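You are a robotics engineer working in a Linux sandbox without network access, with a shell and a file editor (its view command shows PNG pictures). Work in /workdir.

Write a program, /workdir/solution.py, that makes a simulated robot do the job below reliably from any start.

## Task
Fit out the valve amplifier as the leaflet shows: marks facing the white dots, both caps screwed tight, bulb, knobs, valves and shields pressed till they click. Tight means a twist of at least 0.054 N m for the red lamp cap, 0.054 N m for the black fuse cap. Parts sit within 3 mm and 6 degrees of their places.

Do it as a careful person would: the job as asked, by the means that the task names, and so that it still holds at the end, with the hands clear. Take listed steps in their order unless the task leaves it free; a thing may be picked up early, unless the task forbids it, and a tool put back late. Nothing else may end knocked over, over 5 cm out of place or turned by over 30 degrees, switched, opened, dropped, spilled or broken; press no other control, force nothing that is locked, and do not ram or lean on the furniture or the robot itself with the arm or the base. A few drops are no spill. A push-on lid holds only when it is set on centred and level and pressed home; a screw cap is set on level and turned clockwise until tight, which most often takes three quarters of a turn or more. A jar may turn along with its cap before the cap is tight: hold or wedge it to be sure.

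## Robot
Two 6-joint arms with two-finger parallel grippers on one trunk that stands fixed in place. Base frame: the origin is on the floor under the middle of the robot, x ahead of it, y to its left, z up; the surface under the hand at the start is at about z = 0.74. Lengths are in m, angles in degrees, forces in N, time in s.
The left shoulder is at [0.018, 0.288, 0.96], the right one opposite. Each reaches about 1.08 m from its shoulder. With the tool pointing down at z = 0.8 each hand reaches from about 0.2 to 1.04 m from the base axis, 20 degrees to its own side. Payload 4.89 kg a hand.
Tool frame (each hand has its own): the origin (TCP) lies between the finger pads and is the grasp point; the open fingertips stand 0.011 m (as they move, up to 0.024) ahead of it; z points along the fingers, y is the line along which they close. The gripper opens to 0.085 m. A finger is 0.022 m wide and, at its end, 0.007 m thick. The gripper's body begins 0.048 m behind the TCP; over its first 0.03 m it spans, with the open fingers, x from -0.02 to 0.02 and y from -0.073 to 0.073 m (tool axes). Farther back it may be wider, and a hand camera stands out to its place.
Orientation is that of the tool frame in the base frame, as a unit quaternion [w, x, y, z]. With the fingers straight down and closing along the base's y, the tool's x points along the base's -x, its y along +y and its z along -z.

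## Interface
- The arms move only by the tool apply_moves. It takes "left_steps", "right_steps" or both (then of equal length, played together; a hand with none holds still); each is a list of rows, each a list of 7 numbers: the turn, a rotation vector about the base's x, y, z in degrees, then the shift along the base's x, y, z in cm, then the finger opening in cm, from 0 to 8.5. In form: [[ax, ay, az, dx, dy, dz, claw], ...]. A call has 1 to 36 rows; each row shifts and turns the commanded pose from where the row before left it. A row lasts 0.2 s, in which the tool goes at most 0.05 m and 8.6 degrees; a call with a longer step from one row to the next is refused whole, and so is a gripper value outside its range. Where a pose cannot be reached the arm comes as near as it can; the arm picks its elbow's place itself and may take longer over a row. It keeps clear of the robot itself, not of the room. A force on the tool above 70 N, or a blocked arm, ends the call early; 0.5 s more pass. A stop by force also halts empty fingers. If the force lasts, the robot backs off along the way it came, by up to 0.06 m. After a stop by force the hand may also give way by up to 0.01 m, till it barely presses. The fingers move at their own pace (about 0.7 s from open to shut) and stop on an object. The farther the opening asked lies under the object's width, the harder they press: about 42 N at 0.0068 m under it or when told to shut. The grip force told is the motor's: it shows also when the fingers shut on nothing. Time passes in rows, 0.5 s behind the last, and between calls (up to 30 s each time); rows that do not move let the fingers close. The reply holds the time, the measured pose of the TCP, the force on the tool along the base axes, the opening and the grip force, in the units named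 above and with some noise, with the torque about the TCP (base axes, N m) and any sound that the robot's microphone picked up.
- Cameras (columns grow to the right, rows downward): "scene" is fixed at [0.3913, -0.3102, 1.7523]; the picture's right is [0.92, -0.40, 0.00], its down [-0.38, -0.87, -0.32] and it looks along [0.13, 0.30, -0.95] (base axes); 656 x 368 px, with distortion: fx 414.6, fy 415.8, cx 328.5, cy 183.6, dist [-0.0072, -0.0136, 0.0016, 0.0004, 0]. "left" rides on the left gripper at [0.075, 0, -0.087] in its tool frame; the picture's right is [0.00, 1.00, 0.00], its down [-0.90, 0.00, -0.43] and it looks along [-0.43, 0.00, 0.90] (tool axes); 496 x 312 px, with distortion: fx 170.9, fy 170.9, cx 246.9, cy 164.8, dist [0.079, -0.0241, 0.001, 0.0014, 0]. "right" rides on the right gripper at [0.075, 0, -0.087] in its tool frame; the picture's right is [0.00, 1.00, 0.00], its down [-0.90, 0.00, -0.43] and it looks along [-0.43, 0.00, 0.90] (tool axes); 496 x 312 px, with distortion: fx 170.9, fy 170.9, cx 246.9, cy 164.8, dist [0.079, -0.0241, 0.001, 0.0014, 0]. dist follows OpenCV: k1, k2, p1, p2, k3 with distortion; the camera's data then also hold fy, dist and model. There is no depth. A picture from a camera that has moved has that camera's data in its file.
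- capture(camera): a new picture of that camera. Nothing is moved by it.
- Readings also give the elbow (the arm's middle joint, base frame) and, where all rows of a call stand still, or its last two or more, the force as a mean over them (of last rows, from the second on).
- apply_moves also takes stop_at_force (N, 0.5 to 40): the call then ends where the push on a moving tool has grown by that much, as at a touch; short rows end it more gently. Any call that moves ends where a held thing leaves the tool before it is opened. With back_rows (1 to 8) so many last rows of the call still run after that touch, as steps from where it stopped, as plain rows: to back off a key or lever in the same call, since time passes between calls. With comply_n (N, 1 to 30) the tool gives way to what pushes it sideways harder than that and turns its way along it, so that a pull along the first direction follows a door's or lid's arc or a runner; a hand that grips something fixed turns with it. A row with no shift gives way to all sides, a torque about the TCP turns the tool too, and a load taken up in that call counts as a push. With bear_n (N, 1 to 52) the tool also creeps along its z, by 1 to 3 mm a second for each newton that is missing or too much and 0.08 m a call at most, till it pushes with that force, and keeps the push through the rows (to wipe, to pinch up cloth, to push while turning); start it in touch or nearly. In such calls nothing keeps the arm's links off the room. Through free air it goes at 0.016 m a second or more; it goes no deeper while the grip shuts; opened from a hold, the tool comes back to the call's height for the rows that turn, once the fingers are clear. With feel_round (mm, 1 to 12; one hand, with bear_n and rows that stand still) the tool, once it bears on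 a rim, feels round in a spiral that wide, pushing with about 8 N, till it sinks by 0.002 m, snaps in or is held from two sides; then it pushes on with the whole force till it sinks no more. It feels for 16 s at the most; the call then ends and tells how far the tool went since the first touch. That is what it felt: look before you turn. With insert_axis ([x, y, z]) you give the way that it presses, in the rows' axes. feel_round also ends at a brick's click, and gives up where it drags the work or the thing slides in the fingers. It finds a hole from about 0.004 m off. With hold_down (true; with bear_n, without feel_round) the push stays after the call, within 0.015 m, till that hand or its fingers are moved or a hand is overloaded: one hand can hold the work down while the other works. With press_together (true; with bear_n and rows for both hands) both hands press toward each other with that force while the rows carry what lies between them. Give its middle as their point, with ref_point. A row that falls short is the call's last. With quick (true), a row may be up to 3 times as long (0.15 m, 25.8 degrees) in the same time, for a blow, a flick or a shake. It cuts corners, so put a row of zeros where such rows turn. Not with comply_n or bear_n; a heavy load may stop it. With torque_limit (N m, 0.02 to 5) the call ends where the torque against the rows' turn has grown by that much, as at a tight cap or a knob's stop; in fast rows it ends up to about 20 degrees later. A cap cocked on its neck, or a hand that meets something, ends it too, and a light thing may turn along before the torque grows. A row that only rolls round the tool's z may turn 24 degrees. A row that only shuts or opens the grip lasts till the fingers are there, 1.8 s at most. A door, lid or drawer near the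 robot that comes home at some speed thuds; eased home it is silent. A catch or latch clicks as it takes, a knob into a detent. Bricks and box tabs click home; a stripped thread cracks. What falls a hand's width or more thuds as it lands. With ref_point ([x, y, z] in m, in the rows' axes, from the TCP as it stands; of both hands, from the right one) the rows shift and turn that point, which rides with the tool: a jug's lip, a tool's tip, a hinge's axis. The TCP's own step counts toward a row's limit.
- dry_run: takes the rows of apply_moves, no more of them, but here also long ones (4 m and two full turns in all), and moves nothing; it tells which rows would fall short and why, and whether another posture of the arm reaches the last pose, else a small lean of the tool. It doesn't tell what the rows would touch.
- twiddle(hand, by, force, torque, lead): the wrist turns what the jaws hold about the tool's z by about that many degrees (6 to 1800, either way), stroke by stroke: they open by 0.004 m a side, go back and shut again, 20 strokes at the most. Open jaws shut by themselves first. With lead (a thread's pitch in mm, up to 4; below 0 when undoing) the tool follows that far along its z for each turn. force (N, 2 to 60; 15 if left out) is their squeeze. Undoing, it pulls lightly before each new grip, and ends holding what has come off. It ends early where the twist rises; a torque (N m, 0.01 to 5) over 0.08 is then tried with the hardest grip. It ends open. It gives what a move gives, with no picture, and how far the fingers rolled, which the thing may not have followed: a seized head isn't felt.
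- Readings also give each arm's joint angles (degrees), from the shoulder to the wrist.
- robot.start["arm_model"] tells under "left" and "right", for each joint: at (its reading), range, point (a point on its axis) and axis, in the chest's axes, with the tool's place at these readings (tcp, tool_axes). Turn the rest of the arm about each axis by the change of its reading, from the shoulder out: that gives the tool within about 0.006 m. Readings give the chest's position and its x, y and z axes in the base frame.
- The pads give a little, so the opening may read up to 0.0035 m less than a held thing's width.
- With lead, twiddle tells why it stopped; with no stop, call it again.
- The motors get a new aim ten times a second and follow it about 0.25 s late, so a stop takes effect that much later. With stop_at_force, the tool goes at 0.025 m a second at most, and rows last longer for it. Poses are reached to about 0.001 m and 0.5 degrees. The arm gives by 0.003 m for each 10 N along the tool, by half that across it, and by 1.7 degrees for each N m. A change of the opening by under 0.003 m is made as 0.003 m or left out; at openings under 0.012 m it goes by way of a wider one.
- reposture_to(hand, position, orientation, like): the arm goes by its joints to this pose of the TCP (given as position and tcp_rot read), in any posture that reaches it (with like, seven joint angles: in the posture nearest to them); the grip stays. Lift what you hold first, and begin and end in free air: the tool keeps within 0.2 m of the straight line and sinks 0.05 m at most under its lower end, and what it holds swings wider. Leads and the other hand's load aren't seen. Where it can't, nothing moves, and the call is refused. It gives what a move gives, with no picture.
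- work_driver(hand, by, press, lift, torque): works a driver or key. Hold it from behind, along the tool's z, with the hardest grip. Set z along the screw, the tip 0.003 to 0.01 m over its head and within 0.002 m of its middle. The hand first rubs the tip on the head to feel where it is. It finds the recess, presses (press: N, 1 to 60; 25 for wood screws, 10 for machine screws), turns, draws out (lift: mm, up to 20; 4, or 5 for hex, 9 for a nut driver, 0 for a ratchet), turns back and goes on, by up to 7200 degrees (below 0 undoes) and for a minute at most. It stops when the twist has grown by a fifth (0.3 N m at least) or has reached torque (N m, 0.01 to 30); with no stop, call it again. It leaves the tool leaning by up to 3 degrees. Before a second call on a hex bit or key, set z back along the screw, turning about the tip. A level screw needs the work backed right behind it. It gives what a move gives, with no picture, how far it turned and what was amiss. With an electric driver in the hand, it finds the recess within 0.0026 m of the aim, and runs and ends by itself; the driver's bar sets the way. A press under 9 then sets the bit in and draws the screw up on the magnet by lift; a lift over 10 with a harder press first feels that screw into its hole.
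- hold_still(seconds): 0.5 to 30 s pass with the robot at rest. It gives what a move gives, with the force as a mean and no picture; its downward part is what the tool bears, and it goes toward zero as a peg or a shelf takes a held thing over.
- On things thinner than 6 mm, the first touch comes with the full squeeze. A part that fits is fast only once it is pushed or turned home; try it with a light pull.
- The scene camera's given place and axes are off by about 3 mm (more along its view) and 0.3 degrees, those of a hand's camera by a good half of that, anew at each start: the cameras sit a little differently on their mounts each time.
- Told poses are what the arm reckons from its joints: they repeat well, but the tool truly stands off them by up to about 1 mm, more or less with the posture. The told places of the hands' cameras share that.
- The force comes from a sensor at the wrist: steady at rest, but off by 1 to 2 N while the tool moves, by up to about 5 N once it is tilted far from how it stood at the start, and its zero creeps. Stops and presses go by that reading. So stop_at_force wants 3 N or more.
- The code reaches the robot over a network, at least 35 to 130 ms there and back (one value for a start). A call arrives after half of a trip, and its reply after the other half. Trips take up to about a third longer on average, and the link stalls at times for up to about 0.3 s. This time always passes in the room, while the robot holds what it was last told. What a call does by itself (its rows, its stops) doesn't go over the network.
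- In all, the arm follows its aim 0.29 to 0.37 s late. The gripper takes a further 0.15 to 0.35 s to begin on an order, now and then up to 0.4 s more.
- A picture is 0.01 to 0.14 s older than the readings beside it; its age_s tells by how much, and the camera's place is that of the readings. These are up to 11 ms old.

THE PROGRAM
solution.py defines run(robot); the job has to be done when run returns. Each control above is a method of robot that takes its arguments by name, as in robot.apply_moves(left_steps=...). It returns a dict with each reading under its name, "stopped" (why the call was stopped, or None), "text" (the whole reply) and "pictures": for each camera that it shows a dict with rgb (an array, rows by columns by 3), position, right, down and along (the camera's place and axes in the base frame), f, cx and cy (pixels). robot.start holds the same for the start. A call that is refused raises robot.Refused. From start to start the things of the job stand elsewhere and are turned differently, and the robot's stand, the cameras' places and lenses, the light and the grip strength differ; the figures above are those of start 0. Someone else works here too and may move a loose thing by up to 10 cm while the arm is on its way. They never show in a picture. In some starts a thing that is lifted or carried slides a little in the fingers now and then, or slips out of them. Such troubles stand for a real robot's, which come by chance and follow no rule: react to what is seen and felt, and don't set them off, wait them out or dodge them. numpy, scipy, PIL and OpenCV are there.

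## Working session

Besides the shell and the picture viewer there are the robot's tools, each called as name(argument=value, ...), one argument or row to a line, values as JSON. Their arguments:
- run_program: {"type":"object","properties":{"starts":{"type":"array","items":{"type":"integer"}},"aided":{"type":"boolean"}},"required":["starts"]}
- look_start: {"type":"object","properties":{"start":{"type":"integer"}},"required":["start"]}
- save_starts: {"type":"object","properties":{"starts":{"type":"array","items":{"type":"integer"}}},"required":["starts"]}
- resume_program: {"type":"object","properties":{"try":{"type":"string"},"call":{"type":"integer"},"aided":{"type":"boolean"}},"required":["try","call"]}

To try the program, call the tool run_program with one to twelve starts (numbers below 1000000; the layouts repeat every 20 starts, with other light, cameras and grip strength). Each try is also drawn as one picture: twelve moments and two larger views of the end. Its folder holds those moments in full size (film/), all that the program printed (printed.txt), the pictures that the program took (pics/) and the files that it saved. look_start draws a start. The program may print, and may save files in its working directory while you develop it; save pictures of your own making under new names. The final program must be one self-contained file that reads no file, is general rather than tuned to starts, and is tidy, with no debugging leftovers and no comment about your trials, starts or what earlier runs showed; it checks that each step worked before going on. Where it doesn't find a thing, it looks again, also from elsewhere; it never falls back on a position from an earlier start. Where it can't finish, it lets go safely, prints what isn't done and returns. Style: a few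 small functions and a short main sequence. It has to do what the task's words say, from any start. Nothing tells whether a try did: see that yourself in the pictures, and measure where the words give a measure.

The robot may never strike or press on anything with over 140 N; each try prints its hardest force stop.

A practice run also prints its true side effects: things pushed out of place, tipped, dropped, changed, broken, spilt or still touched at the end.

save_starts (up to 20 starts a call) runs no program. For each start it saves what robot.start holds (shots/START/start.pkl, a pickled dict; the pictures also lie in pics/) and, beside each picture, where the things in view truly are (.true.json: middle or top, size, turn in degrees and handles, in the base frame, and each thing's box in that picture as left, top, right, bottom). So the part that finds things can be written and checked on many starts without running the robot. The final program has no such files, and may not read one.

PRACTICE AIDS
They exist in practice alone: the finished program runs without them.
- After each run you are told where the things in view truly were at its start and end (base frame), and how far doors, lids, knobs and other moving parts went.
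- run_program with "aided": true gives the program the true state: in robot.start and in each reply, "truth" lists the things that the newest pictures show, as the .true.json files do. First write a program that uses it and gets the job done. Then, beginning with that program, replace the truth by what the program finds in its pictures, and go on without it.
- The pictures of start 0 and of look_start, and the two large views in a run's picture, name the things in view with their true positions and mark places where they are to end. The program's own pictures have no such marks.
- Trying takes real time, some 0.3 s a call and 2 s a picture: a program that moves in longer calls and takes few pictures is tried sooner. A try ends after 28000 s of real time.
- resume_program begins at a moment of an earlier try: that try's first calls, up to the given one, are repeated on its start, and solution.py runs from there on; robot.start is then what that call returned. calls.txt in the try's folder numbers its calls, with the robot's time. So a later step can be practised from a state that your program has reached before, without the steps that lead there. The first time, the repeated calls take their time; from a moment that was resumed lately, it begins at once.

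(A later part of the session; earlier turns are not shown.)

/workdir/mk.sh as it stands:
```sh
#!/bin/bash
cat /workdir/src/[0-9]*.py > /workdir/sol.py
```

```bash
cd /workdir && cat src/6_job.py; cat dev.py
```

```text
# ---------------------------------------------------------------- fitting

def foot_height(arm):
    return (arm.pose.at + arm.axes @ arm.held.foot)[2]


def feel_length(arm, seat, above):
    """Touches a socket's rim with the valve in the hand, to learn how far that reaches out of the fingers."""
    arm.move(above._replace(at=above.at + 0.004 * above.axes[:, 1]))
    touched = arm.lower(0.012)
    error, part = foot_height(arm) - seat.clear, arm.held.part
    arm.move(arm.pose.raised(0.004))
    if not touched or abs(error) > 0.005:
        raise Trouble(f"the {seat.kind.name} has slid in the fingers")
    arm.held = arm.held._replace(part=part._replace(middle=part.middle - error * part.axis))
    return above.raised(error)


def set_in(bench, arm, seat):
    """Lowers the part in the hand into its seat, feeling round for the hole if need be."""
    home, part = seat_pose(arm.held, seat, Obstacles(bench.heights(seat=seat), 0)), arm.held.part
    if not home:
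        raise Trouble(f"the {seat.kind.name} cannot reach its seat")
    above = home.raised(seat.clear - seat.home + 0.005)
    bench.travel(arm, above.raised(0.012))
    check_hold(arm)
    if seat.kind in (SMALL, POWER, RECTIFIER):
        above = feel_length(arm, seat, above)
    arm.move(above)
    arm.settle(above)
    arm.clicked = False
    arm.lower(foot_height(arm) - seat.home + 0.002)
    if seat.kind in (SHIELD, FUSE_CAP) and foot_height(arm) > seat.clear - 0.007:
        arm.held = arm.held._replace(part=part._replace(heading=part.heading + 180))
        raise Trouble(f"the {seat.kind.name} is the wrong way round")
    for options in ({}, {"feel_round": 3}, {"feel_round": 5}):
        if foot_height(arm) > seat.inside and not arm.clicked:
            arm.bear(seat.push, **options)
    check_hold(arm)
    if foot_height(arm) > seat.inside and not arm.clicked:
        raise Trouble(f"the {seat.kind.name} does not go in")
    bench.loaded.append(seat)


def go_over(bench, arm, seat, tips, opening):
    """Brings a hand upright over a seat with its fingertips at a height. Returns the arm that could."""
    if arm.held:
        let_go(arm)
    obstacles = Obstacles(bench.heights(seat=seat), 0.002)
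    for arm in sorted(bench.arms, key=lambda other: other is not arm):
        poses = [fingers_at(arm.amp.point(seat.u, seat.v, tips), opening, arm.amp.yaw + turn) for turn in (0, 45, -45, 90, -90)]
        for pose in obstacles.free(arm, poses, opening):
            arm.opening = opening
            bench.travel(arm, pose.raised(0.03))
            arm.settle(pose.raised(0.03))
            if arm.move(pose, step=0.005, stop_at_force=6):
                raise Trouble(f"the fingers met something over the {seat.kind.name}")
            arm.settle(pose)
            return arm
    raise Trouble(f"the seat of the {seat.kind.name} is out of reach")


def touch_top(bench, arm, seat):
    """Puts shut fingertips on the part in a seat. Returns the arm."""
    top = seat.home + seat.kind.length
    arm = go_over(bench, arm, seat, top + seat.inside - seat.home + 0.005, 0)
    if not arm.lower(arm.tips - top + 0.006):
        bench.loaded.remove(seat)
        raise Trouble(f"the {seat.kind.name} is not in its seat")
    return arm


def check_height(arm, seat):
    proud = arm.tips - seat.home - seat.kind.length
    arm.move(arm.pose.raised(0.02))
    if proud > 0.0028:
        raise Trouble(f"the {seat.kind.name} stands {1000 * proud:.0f} mm too high")


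def check_seated(bench, arm, seat):
    check_height(touch_top(bench, arm, seat), seat)


def press_till_click(arm):
    for force in (15, 22, 30):
        if not arm.clicked:
            arm.bear(force)


def press_home(bench, arm, seat):
    if not arm.clicked:
        arm = touch_top(bench, arm, seat)
        arm.clicked = False
        press_till_click(arm)
        check_height(arm, seat)
    if not arm.clicked:
        raise Trouble(f"the {seat.kind.name} did not click")


def turn_and_press(bench, arm, seat):
    """Turns the knob in the hand on its shaft till its mark faces the dot, and presses it home."""
    for _ in range(3 if arm.held else 0):
        knob = arm.held.part._replace(middle=arm.pose.at + arm.axes @ arm.held.foot + seat.kind.length / 2 * UP)
        turn = wrap(arm.amp.yaw - find_mark(arm.look(), knob))
        if abs(turn) < 1.5:
            break
        arm.rows([[0, 0, turn / 4, 0, 0, 0]] * 4, ref_point=[float(x) for x in knob.middle - arm.pose.at])
    if arm.held:
        press_till_click(arm)
    press_home(bench, arm, seat)


def screw_tight(bench, arm, seat):
    arm = go_over(bench, arm, seat, seat.home + seat.kind.length - 0.012, seat.kind.width + 0.012)
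    for _ in range(3):
        arm.reply = arm.robot.twiddle(hand=arm.side, by=900, force=15, torque=0.07, lead=1)
        tight = "rose to the torque" in arm.reply["text"]
        if tight:
            break
    arm.opening = arm.width
    arm.move(arm.pose.raised(0.03), step=0.01)
    check_seated(bench, arm, seat)
    if not tight:
        raise Trouble(f"the {seat.kind.name} does not come tight")


def find_stripe(view, foot):
    """The heading of the white stripe on a standing valve's base, if it faces the camera; else None."""
    angles = heading(view.at - foot) + np.arange(-80, 81.0)
    points = foot + 0.016 * level(angles) + np.linspace(0.018, 0.035, 12)[:, None, None] * UP
    white = np.median(view.sample(points, np.log(view.rgb.min(-1) + 12))[0], 0)
    ridge = white[16:-16] - np.maximum(white[:-32], white[32:])
    if ridge.max() < 0.3 or not 5 < ridge.argmax() < len(ridge) - 6:
        return None
    return np.average(angles[16:-16], weights=(ridge - 0.5 * ridge.max()).clip(0))


def key_and_press(bench, arm, seat):
    """Turns a valve that stands loosely in its socket till its stripe faces the dot, and presses it home."""
    kind = seat.kind
    arm = go_over(bench, arm, seat, seat.inside + kind.length - 0.028, kind.width + 0.008)
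    start = arm.pose
    for _ in range(7):
        arm.grip(kind.width - 0.007)
        if arm.width < kind.width - 0.004:
            let_go(arm)
            bench.loaded.remove(seat)
            raise Trouble(f"the {kind.name} is not in its socket")
        stripe = find_stripe(arm.look(), at_height(arm.pose.at[:2], seat.inside - 0.002))
        if stripe is not None:
            break
        arm.move(start._replace(yaw=start.yaw + 45))
        arm.grip(kind.width + 0.008)
        arm.move(start._replace(yaw=start.yaw - 45))
        arm.grip(kind.width - 0.007)
        arm.move(start)
    else:
        raise Trouble(f"the stripe of the {kind.name} is not found")
    for _ in range(2):
        keyed = start._replace(yaw=arm.pose.yaw + wrap(arm.amp.yaw + 180 - stripe))
        arm.move(keyed)
        stripe = find_stripe(arm.look(), at_height(arm.pose.at[:2], seat.inside - 0.002)) or arm.amp.yaw + 180
    arm.clicked = False
    press_till_click(arm)
    let_go(arm)
    if not arm.clicked:
        raise Trouble(f"the {kind.name} did not click")


# ---------------------------------------------------------------- the job

class Seat(NamedTuple):
    """A part's place. Its foot is free above clear, has entered below inside and ends at home."""
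    kind: Kind
    u: float
    v: float
    clear: float
    inside: float
    home: float
    push: float
    finish: Callable


def seats(kind, u, vs, heights, push, finish):
    return [Seat(kind, u, v, *(DECK + height / 1000 for height in heights), push, finish) for v in vs]


SEATS = [
    *seats(FUSE, -0.056, [-0.128], (18.2, 12, 0), 5, check_seated),
    *seats(BULB, -0.056, [-0.085], (10.7, 7, 0), 6, press_home),
    *seats(FUSE_CAP, -0.056, [-0.128], (32, 20, 13), 5, screw_tight),
    *seats(LAMP_CAP, -0.056, [-0.085], (27, 9.7, 4.5), 5, screw_tight),
    *seats(CREAM_KNOB, -0.056, [0.126, -0.042], (15, 9, 2.7), 10, turn_and_press),
    *seats(BLACK_KNOB, -0.056, [0.084, 0.042, 0], (15, 9, 2.7), 10, turn_and_press),
    *seats(SMALL, 0, [0.124, 0.078, 0.032], (7, 5, 0.7), 17, press_home),
    *seats(SHIELD, 0, [0.124, 0.078, 0.032], (54, 4.5, 0), 6, press_home),
    *seats(RECTIFIER, 0, [-0.124], (12.2, 9.4, 0), 9, key_and_press),
    *seats(POWER, 0, [-0.071, -0.02], (12.2, 9.4, 0), 9, key_and_press),
]


def recover(bench):
    """Gets the hands empty and clear after a step that went wrong."""
    for arm in bench.arms:
        if arm.held and arm.width > arm.held.width - 0.003:
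            arm.move(arm.pose.raised(0.03), step=0.01)
            lay_aside(bench, arm)
        arm.held = None


def fit(bench, seat):
    """Fits one part, with a few attempts. Tells whether it worked."""
    arm = bench.arms[0]
    for _ in range(5):
        try:
            recover(bench)
            if seat not in bench.loaded:
                arm = fetch(bench, seat)
                set_in(bench, arm, seat)
            seat.finish(bench, arm, seat)
            if arm.held:
                let_go(arm)
            return True
        except (Trouble, arm.robot.Refused) as trouble:
            print(f"{seat.kind.name}: {trouble}")
    return False


def run(robot):
    bench = Bench(robot)
    find_amplifier(bench)
    for arm in bench.arms:
        calibrate(bench, arm)
    survey(bench)
    undone = [seat.kind.name for seat in SEATS if not fit(bench, seat)]
    for arm in bench.arms:
        bench.travel(arm, arm.home)
    print("Not done: " + ", ".join(undone) if undone else "The amplifier is fitted out.")
import re,sys,pickle,numpy as np,time,traceback,os
np.set_printoptions(precision=4,suppress=True,linewidth=170,legacy='1.25')
LOG=None; STOP=2
def log(*a):
    print(*a,file=LOG or sys.stdout)
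def extra(t): 
    t=' | '.join(l for l in t.split('\n') if not re.match(r'(time|left_|right_|chest|left joints|right joints)',l))
    t=re.sub(r'; the commanded pose [^|]*','',t)
    t=re.sub(r'stopped in row (\d+) \(\w+ hand\):',r'row\1',t)
    return t.replace('the force on the tool changed by as much as was asked','FSTOP').replace('it sank and bears again, or is held from two sides','SANK')
class Spy:
    def __init__(s,r):
        global LOG
        LOG=open('log.txt','w',buffering=1)
        s.r=r; s.start=r.start; s.Refused=r.Refused; s.truth=r.start.get('truth'); s.n=0; s.t=0
    def __getattr__(s,name):
        def f(**k):
            x=getattr(s.r,name)(**k); s.n+=1; s.t=x.get('time',s.t)
            if 'truth' in x: s.truth=x['truth']
            if name=='capture': log(f'  #{s.n} pic',k['camera']); return x
            if name=='dry_run': log('  dry',x['text']); return x
            h=k.get('hand') or ('left' if 'left_steps' in k else 'right')
            o={a:b for a,b in k.items() if not a.endswith('steps') and a not in('hand','insert_axis')}
            log(f'  #{s.n}',h[0].upper(),len(k.get(h+'_steps',[])),o or '','t',x['time'],x[h+'_position'],'F',x[h+'_wrist_force'],'w',x[h+'_gripper_width'],x[h+'_grip_force'],extra(x['text']))
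            return x
        return f
NAMES={'fuse':'mains fuse','rectifier':'rectifier valve','power valve':'power valve','small valve':'small valve','shield':'valve shield','lamp cap':'red lamp cap','fuse cap':'black fuse cap','bulb':'pilot bulb','black knob':'black amplifier knob','cream knob':'cream amplifier knob'}
def instrument(S,robot):
    """logs what the program's steps do"""
    spy=Spy(robot); mm=lambda a:(np.asarray(a)*1e3).round(1); st=dict(views=[],n=0)
    def P(p): return f'{p.kind.name} {p.middle[:2].round(3)} h{p.heading:.0f} fit{p.fit:.2f}'+(' wood' if p.in_wood else '')
    def tr(kind,at):
        ts=[t for t in spy.truth or [] if t['name']==NAMES[kind.name] and np.hypot(*(t['centre']-at)[:2])<.02]
        return min(ts,key=lambda t:np.hypot(*(t['centre']-at)[:2])) if ts else None
    def hook(owner,name,pre=None,post=None):
        f=getattr(owner,name,None)
        if not f: return
        def g(*a,**k):
            if pre: pre(*a,**k)
            r=f(*a,**k)
            if post: post(r,*a,**k)
            return r
        setattr(owner,name,g)
    def keep(tag,v,**k):
        st['n']+=1; pickle.dump(dict(view=(v.picture,tuple(v.pose),v.opening,v.at,v.axes),truth=spy.truth,call=spy.n,**k),open(f'{tag}_{st["n"]:03d}.pkl','wb'))
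    def look(v,arm): st['last']=v
    hook(S.Arm,'look',post=look)
    hook(S,'calibrate',post=lambda r,b,a:(st.update(b=b),log('CAL',a.side,np.array(a.amp),mm(a.mount[:3]),np.degrees(a.mount[3:]).round(2))))
    hook(S,'survey',post=lambda r,b,*a:log('SURVEY',len(b.parts),'weak:',[P(p) for p in b.parts if p.fit<.72]))
    def insp(r,b,part,arm=None):
        ps=[p for p in b.parts if b.watcher(p)]; o=''
        for p in ps:
            t=tr(p.kind,p.middle); o+=P(p)+(f' err{mm(p.middle-t["centre"])[:2]} yaw{t["yaw"]}' if t else '')
            if t and p.kind in S.KNOBS: o+=f' markerr {S.wrap(p.heading-t["yaw"]-90):.0f}'
        keep('insp',st['last'],amp=tuple(b.amp),parts=[(p.kind.name,*p[1:]) for p in ps],asked=(part.kind.name,*part[1:]),loaded=[S.SEATS.index(x) for x in b.loaded])
        log('INSPECT',f'{st["n"]}',P(part),'->',o)
    hook(S,'inspect',post=insp)
    hook(S,'pick_up',pre=lambda b,g:log('PICK',g.arm.side,P(g.part),f'yaw{g.pose.yaw:.0f} tilt{g.pose.tilt:.0f} open{mm(g.opening)}'),post=lambda r,b,g:log('HELD',g.part.kind.name,mm(g.arm.width),mm(g.arm.held.foot)))
    hook(S,'lay_aside',pre=lambda b,a:log('LAY',a.held.part.kind.name))
    hook(S,'roll_free',pre=lambda b,p:log('ROLL',P(p)))
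    def true(s,a):
        amp=st['b'].amp; o=np.array([round((amp.x+.004)/.05)*.05-.004+s.u,round((amp.y-.01)/.05)*.05+.01+s.v,0]); t=tr(s.kind,o)
        return f'T({(t["centre"][0]-o[0])*1e3:.0f},{(t["centre"][1]-o[1])*1e3:.0f},{(t["centre"][2]-s.kind.length/2-s.home)*1e3:.0f},{t["tilt"]})' if t else ''
    def mark(r,v,k):
        if k.middle[2]>.78:
            t=tr(k.kind,k.middle); keep('mark',v,knob=(k.kind.name,*k[1:])); log('MARK',st['n'],round(r,1),t and t['yaw']+90)
    hook(S,'find_mark',post=mark)
    def foot(a,tag):
        s=st.get('seat'); 
        if s and st.get('setting') and a.held:
            f=a.pose.at+a.axes@a.held.foot; st['setting'].append(f'{tag}{mm(f-a.amp.point(s.u,s.v,s.home))}'+('*' if a.clicked else '')+true(s,a))
        elif s and not a.held: log('TIPS',s.kind.name,tag,mm(a.tips-s.home-s.kind.length),'*'*a.clicked)
    hook(S.Arm,'lower',post=lambda r,a,*x,**k:foot(a,'touch' if r else 'free'))
    hook(S.Arm,'bear',post=lambda r,a,f,**k:foot(a,('feel' if k else 'bear')+str(f)))
    si=S.set_in
    def set_in(b,a,s,*x):
        st['setting']=[f'{s.kind.name} {a.side[0]} in{mm(s.inside-s.home)}']
        try: return si(b,a,s,*x)
        finally: log('SET',*st.pop('setting'))
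    S.set_in=set_in
    hook(S,'find_stripe',post=lambda r,v,f,*a:(keep('stripe',v,foot=f,found=r),log('STRIPE',st['n'],r and round(r,1),[(t['yaw'],t['tilt']) for t in spy.truth or [] if 'valve' in t['name'] and np.hypot(*(t['centre']-f)[:2])<.01])))
    hook(S,'fit',pre=lambda b,s:(st.update(seat=s),log('FIT',S.SEATS.index(s),s.kind.name,'call',spy.n,'t',spy.t)),post=lambda r,b,s:log('DONE' if r else 'FAILED',s.kind.name))
    def say(*a):
        log('SAYS',*a,'call',spy.n)
        if 'way round' not in a[0]: print(*a)
    S.print=say
    ft=S.fit
    def fit(b,s):
        if st.get('bad',0)>=STOP: return False
        r=ft(b,s); st['bad']=st.get('bad',0)+(not r); return r
    S.fit=fit
    return spy
```

```bash
cd /workdir; ./mk.sh
```

```text
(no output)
```

run_program(
  starts=[2,3,4,8],
  aided=true,
)

```text
start 2: the program ran to its end; ended at 2474 s after 884 calls; force stops 0; side effects: valve shield3 is still touched; picture: runs/015_start2/film.png
truly, at the start (base frame, m): mains fuse middle [0.498, -0.223, 0.761], turned -95.0 degrees; small valve middle [0.587, 0.267, 0.75], turned -25.0 degrees; valve shield middle [0.625, -0.244, 0.755], turned -65.0 degrees; small valve middle [0.705, 0.194, 0.75], turned -82.0 degrees; valve shield middle [0.411, -0.229, 0.755], turned 8.0 degrees; small valve middle [0.539, 0.124, 0.75], turned -174.0 degrees; valve shield middle [0.701, -0.254, 0.755], turned -148.0 degrees; power valve middle [0.414, 0.232, 0.756], turned 114.0 degrees; power valve middle [0.381, 0.032, 0.756], turned 131.0 degrees; rectifier valve middle [0.386, -0.128, 0.756], turned -78.0 degrees; cream amplifier knob middle [0.455, -0.095, 0.749], turned 162.0 degrees; black amplifier knob middle [0.448, -0.151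, 0.749], turned 153.0 degrees; black amplifier knob middle [0.544, -0.315, 0.749], turned -165.0 degrees; black amplifier knob middle [0.463, -0.005, 0.749], turned 141.0 degrees; cream amplifier knob middle [0.731, -0.156, 0.749], turned 35.0 degrees; pilot bulb middle [0.398, -0.348, 0.745], turned -69.0 degrees
truly, at the end (base frame, m): small valve middle [0.623, 0.007, 0.801], turned -132.0 degrees; valve shield middle [0.596, 0.038, 0.82], turned 165.0 degrees; valve shield middle [0.596, 0.084, 0.82], turned 174.0 degrees; valve shield middle [0.273, 0.82, 1.025], turned -159.0 degrees; power valve middle [0.414, 0.232, 0.756], turned 114.0 degrees; power valve middle [0.381, 0.032, 0.756], turned 131.0 degrees; rectifier valve middle [0.456, -0.053, 0.757], turned 46.0 degrees; cream amplifier knob middle [0.54, -0.082, 0.802], turned -88.0 degrees; black amplifier knob middle [0.54, -0.04, 0.802], turned -82.0 degrees; black amplifier knob middle [0.54, 0.044, 0.802], turned -80.0 degrees; black amplifier knob middle [0.54, 0.002, 0.802], turned -85.0 degrees; cream amplifier knob middle [0.54, 0.086, 0.802], turned -90.0 degrees; red lamp cap middle [0.54, -0.125, 0.81], turned 107.0 degrees; black fuse cap middle [0.54, -0.168, 0.815], turned 99.0 degrees; maple guitar neck middle [0.493, -0.867, 0.774], turned -90.0 degrees; brown flat box left front ear middle [0.46, 0.688, 0.741], turned to -0.0 degrees (shut 90.0, open 0.0)
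truly, parts that move: brown flat box left front ear turns from 90 (shut) to 0 (open) degrees: -0 at the start, -0 to -0 on the way, -0 at the end
small valve: the small valve did not click
small valve: the small valve did not click
small valve: the small valve is not in its seat
small valve: the small valve is not in the fingers
small valve: the small valve is not in the fingers
small valve: the small valve is not in the fingers
small valve: the small valve is not in the fingers
small valve: the small valve is not in the fingers
shield: the shield does not go in
shield: the shield does not go in
shield: the shield does not go in
shield: the shield does not go in
shield: the shield does not go in
Not done: small valve, shield, rectifier, power valve, power valve

start 3: the program ran to its end; ended at 2328 s after 969 calls; force stops 0; side effects: box leaflet tipped; box leaflet was pushed out of place; flat box was pushed out of place; picture: runs/015_start3/film.png
truly, at the start (base frame, m): small valve middle [0.445, -0.08, 0.75], turned -127.0 degrees; valve shield middle [0.498, -0.074, 0.755], turned -114.0 degrees; small valve middle [0.485, 0.27, 0.75], turned -6.0 degrees; valve shield middle [0.794, -0.009, 0.755], turned 154.0 degrees; small valve middle [0.682, 0.221, 0.778], turned -90.0 degrees; valve shield middle [0.656, -0.315, 0.755], turned -28.0 degrees; power valve middle [0.798, 0.121, 0.756], turned -85.0 degrees; power valve middle [0.741, 0.288, 0.756], turned 133.0 degrees; rectifier valve middle [0.745, 0.18, 0.756], turned -105.0 degrees; cream amplifier knob middle [0.559, -0.33, 0.749], turned -57.0 degrees; black amplifier knob middle [0.584, 0.293, 0.749], turned 119.0 degrees; black amplifier knob middle [0.547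, -0.247, 0.749], turned -24.0 degrees; black amplifier knob middle [0.485, 0.142, 0.749], turned 69.0 degrees; cream amplifier knob middle [0.523, 0.087, 0.749], turned -84.0 degrees; pilot bulb middle [0.781, -0.179, 0.745], turned -5.0 degrees; red lamp cap middle [0.733, -0.271, 0.75], turned -50.0 degrees
truly, at the end (base frame, m): mains fuse middle [0.59, -0.168, 0.806], turned -132.0 degrees; valve shield middle [0.132, -0.114, 0.075], turned 22.0 degrees; small valve middle [0.645, -0.007, 0.818], turned -177.0 degrees; valve shield middle [0.646, 0.038, 0.82], turned 168.0 degrees; valve shield middle [0.646, 0.084, 0.82], turned -163.0 degrees; power valve middle [0.798, 0.121, 0.756], turned -85.0 degrees; power valve middle [0.741, 0.288, 0.756], turned 133.0 degrees; rectifier valve middle [0.488, -0.011, 0.756], turned 0.0 degrees; cream amplifier knob middle [0.59, -0.082, 0.802], turned -90.0 degrees; black amplifier knob middle [0.59, 0.044, 0.802], turned -90.0 degrees; black amplifier knob middle [0.59, -0.04, 0.802], turned -90.0 degrees; black amplifier knob middle [0.59, 0.002, 0.802], turned -90.0 degrees; cream amplifier knob middle [0.59, 0.086, 0.802], turned -90.0 degrees; red lamp cap middle [0.59, -0.125, 0.81], turned 107.0 degrees; black fuse cap middle [0.85, -0.355, 0.749], turned -83.0 degrees; brown flat box left front ear middle [0.391, 0.703, 0.742], turned to 0.0 degrees (shut 90.0, open 0.0)
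truly, parts that move: brown flat box left front ear turns from 90 (shut) to 0 (open) degrees: 0 at the start, 0 to 0 on the way, 0 at the end
fuse cap: the fuse cap is not in the fingers
fuse cap: the fingers met something on their way to the fuse cap
fuse cap: a place cannot be looked at
fuse cap: a place cannot be looked at
fuse cap: a place cannot be looked at
lamp cap: the lamp cap stands 3 mm too high
lamp cap: the lamp cap stands 3 mm too high
shield: no shield could be picked up
shield: no shield could be picked up
shield: no shield could be picked up
shield: no shield could be picked up
shield: no shield could be picked up
Not done: fuse cap, shield, rectifier, power valve, power valve

start 4: the program ran to its end; ended at 1770 s after 775 calls; force stops 0; side effects: none; picture: runs/015_start4/film.png
truly, at the start (base frame, m): mains fuse middle [0.841, -0.315, 0.761], turned -65.0 degrees; small valve middle [0.756, 0.329, 0.75], turned 173.0 degrees; valve shield middle [0.555, -0.06, 0.755], turned -101.0 degrees; small valve middle [0.721, 0.349, 0.75], turned -116.0 degrees; valve shield middle [0.61, -0.239, 0.755], turned 155.0 degrees; small valve middle [0.79, 0.266, 0.75], turned 108.0 degrees; valve shield middle [0.83, -0.054, 0.755], turned -86.0 degrees; power valve middle [0.472, 0.015, 0.755], turned -59.0 degrees; power valve middle [0.525, 0.267, 0.756], turned -107.0 degrees; rectifier valve middle [0.504, 0.17, 0.756], turned -84.0 degrees; cream amplifier knob middle [0.508, -0.275, 0.749], turned 157.0 degrees; black amplifier knob middle [0.556, 0.028, 0.749], turned -29.0 degrees; black amplifier knob middle [0.849, 0.061, 0.749], turned -177.0 degrees; black amplifier knob middle [0.491, -0.18, 0.749], turned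 137.0 degrees; cream amplifier knob middle [0.768, -0.261, 0.749], turned -123.0 degrees; pilot bulb middle [0.605, -0.335, 0.745], turned -38.0 degrees
truly, at the end (base frame, m): valve shield middle [0.696, 0.084, 0.82], turned -45.0 degrees; valve shield middle [0.696, -0.008, 0.82], turned 135.0 degrees; valve shield middle [0.696, 0.038, 0.82], turned -165.0 degrees; power valve middle [0.696, -0.111, 0.833], turned -89.0 degrees; power valve middle [0.696, -0.06, 0.833], turned -79.0 degrees; rectifier valve middle [0.696, -0.164, 0.839], turned -90.0 degrees; cream amplifier knob middle [0.64, 0.086, 0.802], turned -90.0 degrees; black amplifier knob middle [0.64, 0.002, 0.802], turned -90.0 degrees; black amplifier knob middle [0.64, 0.044, 0.802], turned -95.0 degrees; black amplifier knob middle [0.64, -0.04, 0.802], turned -85.0 degrees; cream amplifier knob middle [0.64, -0.082, 0.802], turned -90.0 degrees; red lamp cap middle [0.64, -0.125, 0.81], turned 106.0 degrees; black fuse cap middle [0.64, -0.168, 0.815], turned 65.0 degrees; maple guitar neck middle [0.593, -0.867, 0.774], turned -90.0 degrees; brown flat box left front ear middle [0.56, 0.688, 0.741], turned to -0.0 degrees (shut 90.0, open 0.0)
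truly, parts that move: brown flat box left front ear turns from 90 (shut) to 0 (open) degrees: -0 at the start, -0 to -0 on the way, -0 at the end
The amplifier is fitted out.

start 8: the program ran to its end; ended at 2362 s after 978 calls; force stops 0; side effects: none; picture: runs/015_start8/film.png
truly, at the start (base frame, m): mains fuse middle [0.679, -0.178, 0.761], turned -92.0 degrees; small valve middle [0.439, 0.329, 0.75], turned 146.0 degrees; valve shield middle [0.491, 0.095, 0.755], turned 174.0 degrees; small valve middle [0.776, 0.379, 0.75], turned 55.0 degrees; valve shield middle [0.6, -0.125, 0.755], turned -175.0 degrees; small valve middle [0.542, 0.444, 0.75], turned 155.0 degrees; valve shield middle [0.734, -0.102, 0.755], turned -10.0 degrees; power valve middle [0.465, 0.383, 0.756], turned 130.0 degrees; power valve middle [0.711, 0.466, 0.756], turned 142.0 degrees; rectifier valve middle [0.481, 0.222, 0.756], turned 6.0 degrees; cream amplifier knob middle [0.543, -0.127, 0.749], turned -133.0 degrees; black amplifier knob middle [0.514, 0.161, 0.749], turned 122.0 degrees; black amplifier knob middle [0.459, -0.04, 0.749], turned 95.0 degrees; black amplifier knob middle [0.773, 0.101, 0.749], turned 76.0 degrees; cream amplifier knob middle [0.464, -0.086, 0.749], turned -163.0 degrees; pilot bulb middle [0.77, -0.007, 0.745], turned 39.0 degrees
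truly, at the end (base frame, m): valve shield middle [0.646, 0.188, 0.82], turned -165.0 degrees; valve shield middle [0.647, 0.142, 0.82], turned 73.0 degrees; valve shield middle [0.646, 0.234, 0.82], turned -167.0 degrees; power valve middle [0.647, 0.09, 0.833], turned -86.0 degrees; power valve middle [0.616, 0.139, 0.805], turned -159.0 degrees; rectifier valve middle [0.648, -0.014, 0.839], turned -90.0 degrees; cream amplifier knob middle [0.59, 0.236, 0.802], turned -89.0 degrees; black amplifier knob middle [0.59, 0.194, 0.802], turned -85.0 degrees; black amplifier knob middle [0.59, 0.152, 0.802], turned -86.0 degrees; black amplifier knob middle [0.59, 0.11, 0.802], turned -93.0 degrees; cream amplifier knob middle [0.59, 0.068, 0.802], turned -90.0 degrees; red lamp cap middle [0.59, 0.025, 0.81], turned 100.0 degrees; black fuse cap middle [0.59, -0.018, 0.815], turned 93.0 degrees; brown flat box inner wall middle [0.463, 0.72, 0.741], turned to -0.0 degrees (shut 90.0, open 0.0); brown flat box wall top middle [0.487, 0.72, 0.741], turned to -0.0 degrees (shut 90.0, open 0.0); brown flat box left front ear middle [0.51, 0.838, 0.741], turned to -0.0 degrees (shut 90.0, open 0.0)
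truly, parts that move: brown flat box right lid wing turns from 90 (shut) to 0 (open) degrees: 0 at the start, 0 to 0 on the way, 0 at the end; brown flat box inner wall turns from 90 (shut) to 0 (open) degrees: -0 at the start, -0 to -0 on the way, -0 at the end; brown flat box wall top turns from 90 (shut) to 0 (open) degrees: -0 at the start, -0 to -0 on the way, -0 at the end; brown flat box left front ear turns from 90 (shut) to 0 (open) degrees: -0 at the start, -0 to -0 on the way, -0 at the end
fuse: the arm was stopped on its way
shield: the shield is not in the fingers
power valve: the power valve is not in the fingers
power valve: the power valve is not in the fingers
power valve: the power valve is not in the fingers
power valve: the power valve is not in the fingers
power valve: the power valve is not in its socket
power valve: the power valve has slid in the fingers
Not done: power valve
```

```bash
cd /workdir; grep -v '^  #' runs/015_start4/log.txt | cut -c1-260
```

```text
CAL left [ 0.6953 -0.0394 -0.0767] [1.6 0.4 4.8] [-0.09 -0.12 -0.06]
CAL right [ 0.6944 -0.0412  0.0019] [-0.2  0.1 -2.7] [-0.15 -0.1   0.16]
INSPECT 1 fuse [ 0.877 -0.3  ] h0 fit0.65 wood -> 
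INSPECT 2 fuse [ 0.841 -0.317] h0 fit0.65 wood -> fuse [ 0.84  -0.316] h0 fit0.95 wood err[-1.4 -0.8] yaw-65.0
SURVEY 18 weak: []
FIT 0 fuse call 54 t 145.7
PICK right fuse [ 0.84  -0.316] h0 fit0.95 wood yaw22 tilt0 open21.2
HELD fuse 6.4 [-0.7  0.  44.1]
SET fuse r in12.0 touch[-0.2  0.7 17.3]T(0,0,17,1) bear5[ 0.2  0.8 13.3]T(0,0,14,1) feel5[-0.7  0.7 -0.5]T(0,0,-0,1)
TIPS fuse touch -1.5 
DONE fuse
FIT 1 bulb call 78 t 207.6
INSPECT 3 bulb [ 0.605 -0.336] h219 fit0.93 -> bulb [ 0.604 -0.336] h-139 fit0.93 err[-0.9 -0.5] yaw-38.0
PICK right bulb [ 0.604 -0.336] h-139 fit0.93 yaw-139 tilt45 open25.0
HELD bulb 10.4 [ 4.5  0.  34.6]
SET bulb r in7.0 touch[ 0.9  0.8 10.3]T(-1,0,9,1) bear6[0.4 0.6 6.5]T(0,0,5,3)
TIPS bulb touch 0.2 
TIPS bulb bear15 -1.5 *
DONE bulb
FIT 2 fuse cap call 107 t 261.3
INSPECT 4 fuse cap [ 0.694 -0.277] h97 fit0.86 -> fuse cap [ 0.694 -0.277] h97 fit0.89
PICK right fuse cap [ 0.694 -0.277] h97 fit0.89 yaw97 tilt0 open33.0
HELD fuse cap 19.6 [11.7  0.  15.1]
LAY fuse cap
INSPECT 5 fuse cap [ 0.526 -0.122] h180 fit0.89 -> fuse cap [ 0.524 -0.123] h179 fit0.91
PICK right fuse cap [ 0.524 -0.123] h179 fit0.91 yaw179 tilt45 open33.0
HELD fuse cap 19.6 [ 8.9  0.  31.4]
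SET fuse cap r in7.0 touch[ 0.6  0.2 19.9]
SAYS fuse cap: the fuse cap is the wrong way round call 134
LAY fuse cap
INSPECT 6 fuse cap [ 0.67  -0.286] h135 fit0.91 -> fuse cap [ 0.666 -0.287] h131 fit0.89
PICK right fuse cap [ 0.666 -0.287] h131 fit0.89 yaw131 tilt38 open33.0
HELD fuse cap 19.6 [10.4  0.  29.8]
SET fuse cap r in7.0 touch[0.8 1.1 2.7]
TIPS fuse cap touch -0.9 
DONE fuse cap
FIT 3 lamp cap call 173 t 490.4
INSPECT 7 lamp cap [ 0.845 -0.113] h345 fit0.94 -> lamp cap [ 0.845 -0.113] h-13 fit0.94
PICK right lamp cap [ 0.845 -0.113] h-13 fit0.94 yaw-13 tilt7 open36.0
HELD lamp cap 22.4 [15.1 -0.1 18.5]
LAY lamp cap
INSPECT 8 lamp cap [ 0.526 -0.122] h180 fit0.94 -> lamp cap [ 0.524 -0.122] h-177 fit0.95
PICK right lamp cap [ 0.524 -0.122] h-177 fit0.95 yaw-177 tilt45 open36.0
HELD lamp cap 19.2 [13.9  0.  35. ]
SET lamp cap r in5.2 touch[0.9 1.1 4.6]
TIPS lamp cap touch -0.5 
DONE lamp cap
FIT 4 cream knob call 234 t 695.8
INSPECT 9 cream knob [ 0.507 -0.277] h351 fit0.90 -> cream knob [ 0.507 -0.276] h-112 fit0.93 err[-0.9 -0.6] yaw157.0 markerr 1
PICK right cream knob [ 0.507 -0.276] h-112 fit0.93 yaw1 tilt0 open33.3
HELD cream knob 18.4 [ 0.5 -0.  30.6]
SET cream knob r in6.3 touch[ 0.5 -0.1 10.7]T(-1,0,11,0) bear10[ 1.7 -0.   0.9]T(0,0,1,1)
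MARK 10 -0.4 -1.0
DONE cream knob
FIT 5 cream knob call 254 t 730.0
INSPECT 11 cream knob [ 0.763 -0.262] h351 fit0.83 -> cream knob [ 0.766 -0.262] h-34 fit0.92 err[-2.  -0.7] yaw-123.0 markerr -1
PICK right cream knob [ 0.766 -0.262] h-34 fit0.92 yaw-12 tilt0 open33.3
HELD cream knob 18.4 [-0.7  0.  29.9]
SET cream knob r in6.3 touch[ 0.2  0.6 10.2]T(1,0,10,0) bear10[0.2 0.4 1.3]T(0,0,1,0)
MARK 12 0.2 1.0
DONE cream knob
FIT 6 black knob call 279 t 769.2
INSPECT 13 black knob [0.848 0.062] h351 fit0.92 -> black knob [0.848 0.061] h-87 fit0.88 err[-0.8  0.5] yaw-177.0 markerr -0
PICK left black knob [0.848 0.061] h-87 fit0.88 yaw-20 tilt0 open33.3
HELD black knob 18.4 [ 0.1  0.  30.2]
SET black knob l in6.3 touch[ 0.6 -0.9  9.7]T(0,-0,10,0) bear10[ 0.2 -1.   0.9]T(0,-0,1,0)
MARK 14 5.0 0.0
MARK 15 0.8 -5.0
DONE black knob
FIT 7 black knob call 303 t 817.1
INSPECT 16 black knob [0.554 0.03 ] h351 fit0.89 -> black knob [0.556 0.028] h61 fit0.81 err[-0.5  0.5] yaw-29.0 markerr -0
PICK left black knob [0.556 0.028] h61 fit0.81 yaw-52 tilt0 open33.3
HELD black knob 18.4 [ 0.3  0.  30.4]
SET black knob l in6.3 touch[0.7 0.1 1.2]T(0,-0,1,1)
MARK 17 0.1 0.0
DONE black knob
FIT 8 black knob call 326 t 857.4
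INSPECT 18 black knob [ 0.49 -0.18] h351 fit0.86 -> black knob [ 0.49  -0.182] h-133 fit0.93 err[-1.5 -1.5] yaw137.0 markerr 0
PICK right black knob [ 0.49  -0.182] h-133 fit0.93 yaw-20 tilt0 open33.3
HELD black knob 18.4 [ 0.3  0.  30.1]
SET black knob r in6.3 touch[1.3 0.6 9.1]T(0,0,9,1) bear10[1.6 0.5 1.1]T(0,0,1,1)
MARK 19 -5.7 0.0
MARK 20 1.4 5.0
DONE black knob
FIT 9 small valve call 350 t 904.7
INSPECT 21 small valve [0.79  0.268] h105 fit0.86 -> small valve [0.79  0.266] h105 fit0.86 err[0.2 0.4] yaw108.0
PICK left small valve [0.79  0.266] h105 fit0.86 yaw105 tilt45 open34.8
HELD small valve 20.8 [20.5 -0.  41.8]
SET small valve l in4.3 touch[0.4 4.3 7.9]*T(-0,5,6,1) touch[ 0.6 -0.3  5.9]T(-0,0,6,1) bear17[ 1.1 -0.8 -0.7]*T(-0,0,0,1)
DONE small valve
FIT 10 small valve call 372 t 954.0
INSPECT 22 small valve [0.759 0.329] h171 fit0.77 -> small valve [0.757 0.33 ] h173 fit0.80 err[1.2 0.9] yaw173.0
PICK left small valve [0.757 0.33 ] h173 fit0.80 yaw173 tilt38 open28.8
HELD small valve 20.8 [19.7  0.  36.4]
SET small valve l in4.3 touch[0.3 3.7 6.7]*T(-2,5,6,0) touch[ 0.9 -0.6  5.8]T(-1,0,6,2) bear17[ 1.3 -0.8 -0.7]*T(-1,0,0,2)
DONE small valve
FIT 11 small valve call 394 t 999.3
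INSPECT 23 small valve [0.722 0.35 ] h241 fit0.75 -> small valve [0.721 0.349] h-115 fit0.84 err[-0.3  0. ] yaw-116.0
PICK left small valve [0.721 0.349] h-115 fit0.84 yaw-115 tilt45 open34.8
HELD small valve 20.8 [20.5 -0.  41.9]
SET small valve l in4.3 touch[0.1 3.9 7.2]*T(-1,5,6,1) touch[ 0.4 -0.8  7.1]T(-0,0,7,0) bear17[ 0.9 -1.  -0.7]*T(-0,0,0,1)
DONE small valve
FIT 12 shield call 415 t 1040.6
INSPECT 24 shield [ 0.557 -0.059] h157 fit0.93 -> 
INSPECT 25 shield [ 0.556 -0.008] h33 fit0.89 -> shield [ 0.556 -0.012] h33 fit0.89 err[-1.1  0.2] yaw-57.0
PICK right shield [ 0.556 -0.012] h33 fit0.89 yaw33 tilt0 open42.6
HELD shield 28.8 [29. -0. 10.]
LAY shield
INSPECT 26 shield [ 0.538 -0.042] h135 fit0.89 -> shield [ 0.538 -0.042] h135 fit0.90 err[-0.8 -2.5] yaw45.0
PICK right shield [ 0.538 -0.042] h135 fit0.90 yaw135 tilt45 open42.6
HELD shield 28.8 [28.   0.  43.5]
SET shield r in4.5 touch[0.1 0.  5. ]T(-1,-1,6,1) bear6[-0.4  0.5 -0.7]T(-1,-1,1,3)
TIPS shield touch -0.2 
TIPS shield bear15 -0.5 
TIPS shield bear22 -1.3 *
DONE shield
FIT 13 shield call 464 t 1147.6
INSPECT 27 shield [ 0.826 -0.05 ] h171 fit0.88 -> shield [ 0.828 -0.053] h171 fit0.87 err[-2.5  0.8] yaw-86.0
PICK right shield [ 0.828 -0.053] h171 fit0.87 yaw171 tilt0 open42.6
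HELD shield 28.8 [22.1  0.  10. ]
LAY shield
INSPECT 28 shield [ 0.538 -0.042] h135 fit0.87 -> shield [ 0.536 -0.048] h135 fit0.90 err[-2.3 -1.8] yaw-135.0
PICK right shield [ 0.536 -0.048] h135 fit0.90 yaw135 tilt45 open42.6
HELD shield 28.4 [31.3  0.  47. ]
SET shield r in4.5 touch[-0.1 -0.1 54.9]T(-1,-1,54,178)
SAYS shield: the shield is the wrong way round call 500
LAY shield
INSPECT 29 shield [ 0.526 -0.09 ] h90 fit0.90 -> shield [ 0.522 -0.092] h89 fit0.90 err[-2.9 -2. ] yaw0.0
PICK right shield [ 0.522 -0.092] h89 fit0.90 yaw89 tilt45 open42.6
HELD shield 28.0 [31.  -0.  46.9]
SET shield r in4.5 touch[0.  0.8 2.4]T(-1,-1,5,1)
TIPS shield touch 0.2 
TIPS shield bear15 -0.3 
TIPS shield bear22 -1.5 *
DONE shield
FIT 14 shield call 537 t 1293.4
INSPECT 30 shield [ 0.606 -0.242] h53 fit0.81 -> shield [ 0.61  -0.237] h51 fit0.88 err[0.1 2.3] yaw155.0
PICK right shield [ 0.61  -0.237] h51 fit0.88 yaw51 tilt0 open42.6
HELD shield 28.8 [29.7 -0.   9.5]
LAY shield
INSPECT 31 shield [ 0.538 -0.042] h135 fit0.88 -> shield [ 0.542 -0.041] h135 fit0.90 err[-1.9 -0.8] yaw45.0
PICK right shield [ 0.542 -0.041] h135 fit0.90 yaw135 tilt45 open42.6
HELD shield 29.2 [28.4  0.  43.1]
SET shield r in4.5 touch[ 0.2  0.1 53.6]T(-2,-1,53,179)
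SAYS shield: the shield is the wrong way round call 570
LAY shield
INSPECT 32 shield [ 0.526 -0.09 ] h90 fit0.90 -> shield [ 0.525 -0.092] h89 fit0.90 err[-2.1 -2.1] yaw180.0
PICK right shield [ 0.525 -0.092] h89 fit0.90 yaw89 tilt45 open42.6
HELD shield 28.4 [28.1 -0.  43.7]
SET shield r in4.5 touch[0.8 0.5 3.1]T(-0,-1,5,1)
TIPS shield touch -0.1 
TIPS shield bear15 -0.1 
TIPS shield bear22 -1.3 *
DONE shield
FIT 15 rectifier call 606 t 1433.5
INSPECT 33 rectifier [0.506 0.17 ] h95 fit0.84 -> rectifier [0.505 0.166] h93 fit0.89 err[ 1.3 -4.3] yaw-84.0
PICK left rectifier [0.505 0.166] h93 fit0.89 yaw273 tilt0 open46.6
HELD rectifier 33.6 [-46.6  -0.   18.7]
LAY rectifier
INSPECT 34 rectifier [ 0.538 -0.068] h135 fit0.89 -> rectifier [ 0.538 -0.069] h139 fit0.91 err[ 2.8 -2.1] yaw-132.0
INSPECT 35 rectifier [ 0.538 -0.069] h139 fit0.91 -> rectifier [ 0.537 -0.071] h139 fit0.90 err[ 1.8 -4. ] yaw-132.0
PICK right rectifier [ 0.537 -0.071] h139 fit0.90 yaw139 tilt45 open46.6
HELD rectifier 32.8 [44.7  0.  57.6]
SET rectifier r in9.4 touch[1.  3.6 8. ]*T(-0,3,12,1) touch[ 0.5  1.3 11.8]T(-1,0,12,1) bear9[0.6 1.1 7.6]T(-1,-1,7,1)
STRIPE 36 None [(175.0, 2)]
STRIPE 37 -187.1 [(-96.0, 2)]
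STRIPE 38 -178.7 [(-88.0, 1)]
STRIPE 39 -179.9 [(-89.0, 1)]
TIPS rectifier bear15 -21.4 
TIPS rectifier bear22 -26.0 *
DONE rectifier
FIT 16 power valve call 662 t 1552.0
INSPECT 40 power valve [0.473 0.016] h215 fit0.76 -> power valve [0.474 0.017] h-145 fit0.75 err[1.9 2.3] yaw-59.0
PICK left power valve [0.474 0.017] h-145 fit0.75 yaw-145 tilt45 open46.0
HELD power valve 28.8 [42.8  0.  55.3]
SET power valve l in9.4 touch[1.7 4.3 9.9]*T(1,5,12,1) touch[ 0.5 -0.6  9.8]T(-0,-0,10,0) bear9[ 0.3 -0.7  6. ]T(-0,-0,6,0)
STRIPE 41 None [(131.0, 1)]
STRIPE 42 None [(-139.0, 1)]
STRIPE 43 -139.1 [(-48.0, 1)]
STRIPE 44 -180.4 [(-89.0, 1)]
STRIPE 45 -181.1 [(-89.0, 1)]
TIPS power valve bear15 -19.5 
TIPS power valve bear22 -24.5 *
DONE power valve
FIT 17 power valve call 714 t 1648.6
INSPECT 46 power valve [0.527 0.269] h227 fit0.76 -> power valve [0.526 0.269] h-133 fit0.76 err[1.2 1.8] yaw-107.0
PICK left power valve [0.526 0.269] h-133 fit0.76 yaw-133 tilt0 open46.0
HELD power valve 32.0 [40.4  0.5 18.9]
LAY power valve
INSPECT 47 power valve [ 0.538 -0.042] h-135 fit0.76 -> power valve [ 0.541 -0.049] h-139 fit0.77 err[-0.1  1.5] yaw-49.0
PICK left power valve [ 0.541 -0.049] h-139 fit0.77 yaw-139 tilt45 open46.0
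HELD power valve 28.4 [43.1  0.  54. ]
SET power valve l in9.4 touch[ 1.1  4.4 12.2]*T(-0,5,13,1) touch[ 0.2 -0.6  9.6]T(-0,0,10,1) bear9[ 0.2 -0.6  6.1]T(-1,0,6,1)
STRIPE 48 None [(132.0, 1)]
STRIPE 49 124.0 [(-137.0, 1)]
STRIPE 50 -182.6 [(-81.0, 1)]
STRIPE 51 -178.0 [(-79.0, 1)]
TIPS power valve bear15 -20.0 
TIPS power valve bear22 -25.2 *
DONE power valve
SAYS The amplifier is fitted out. call 775
```

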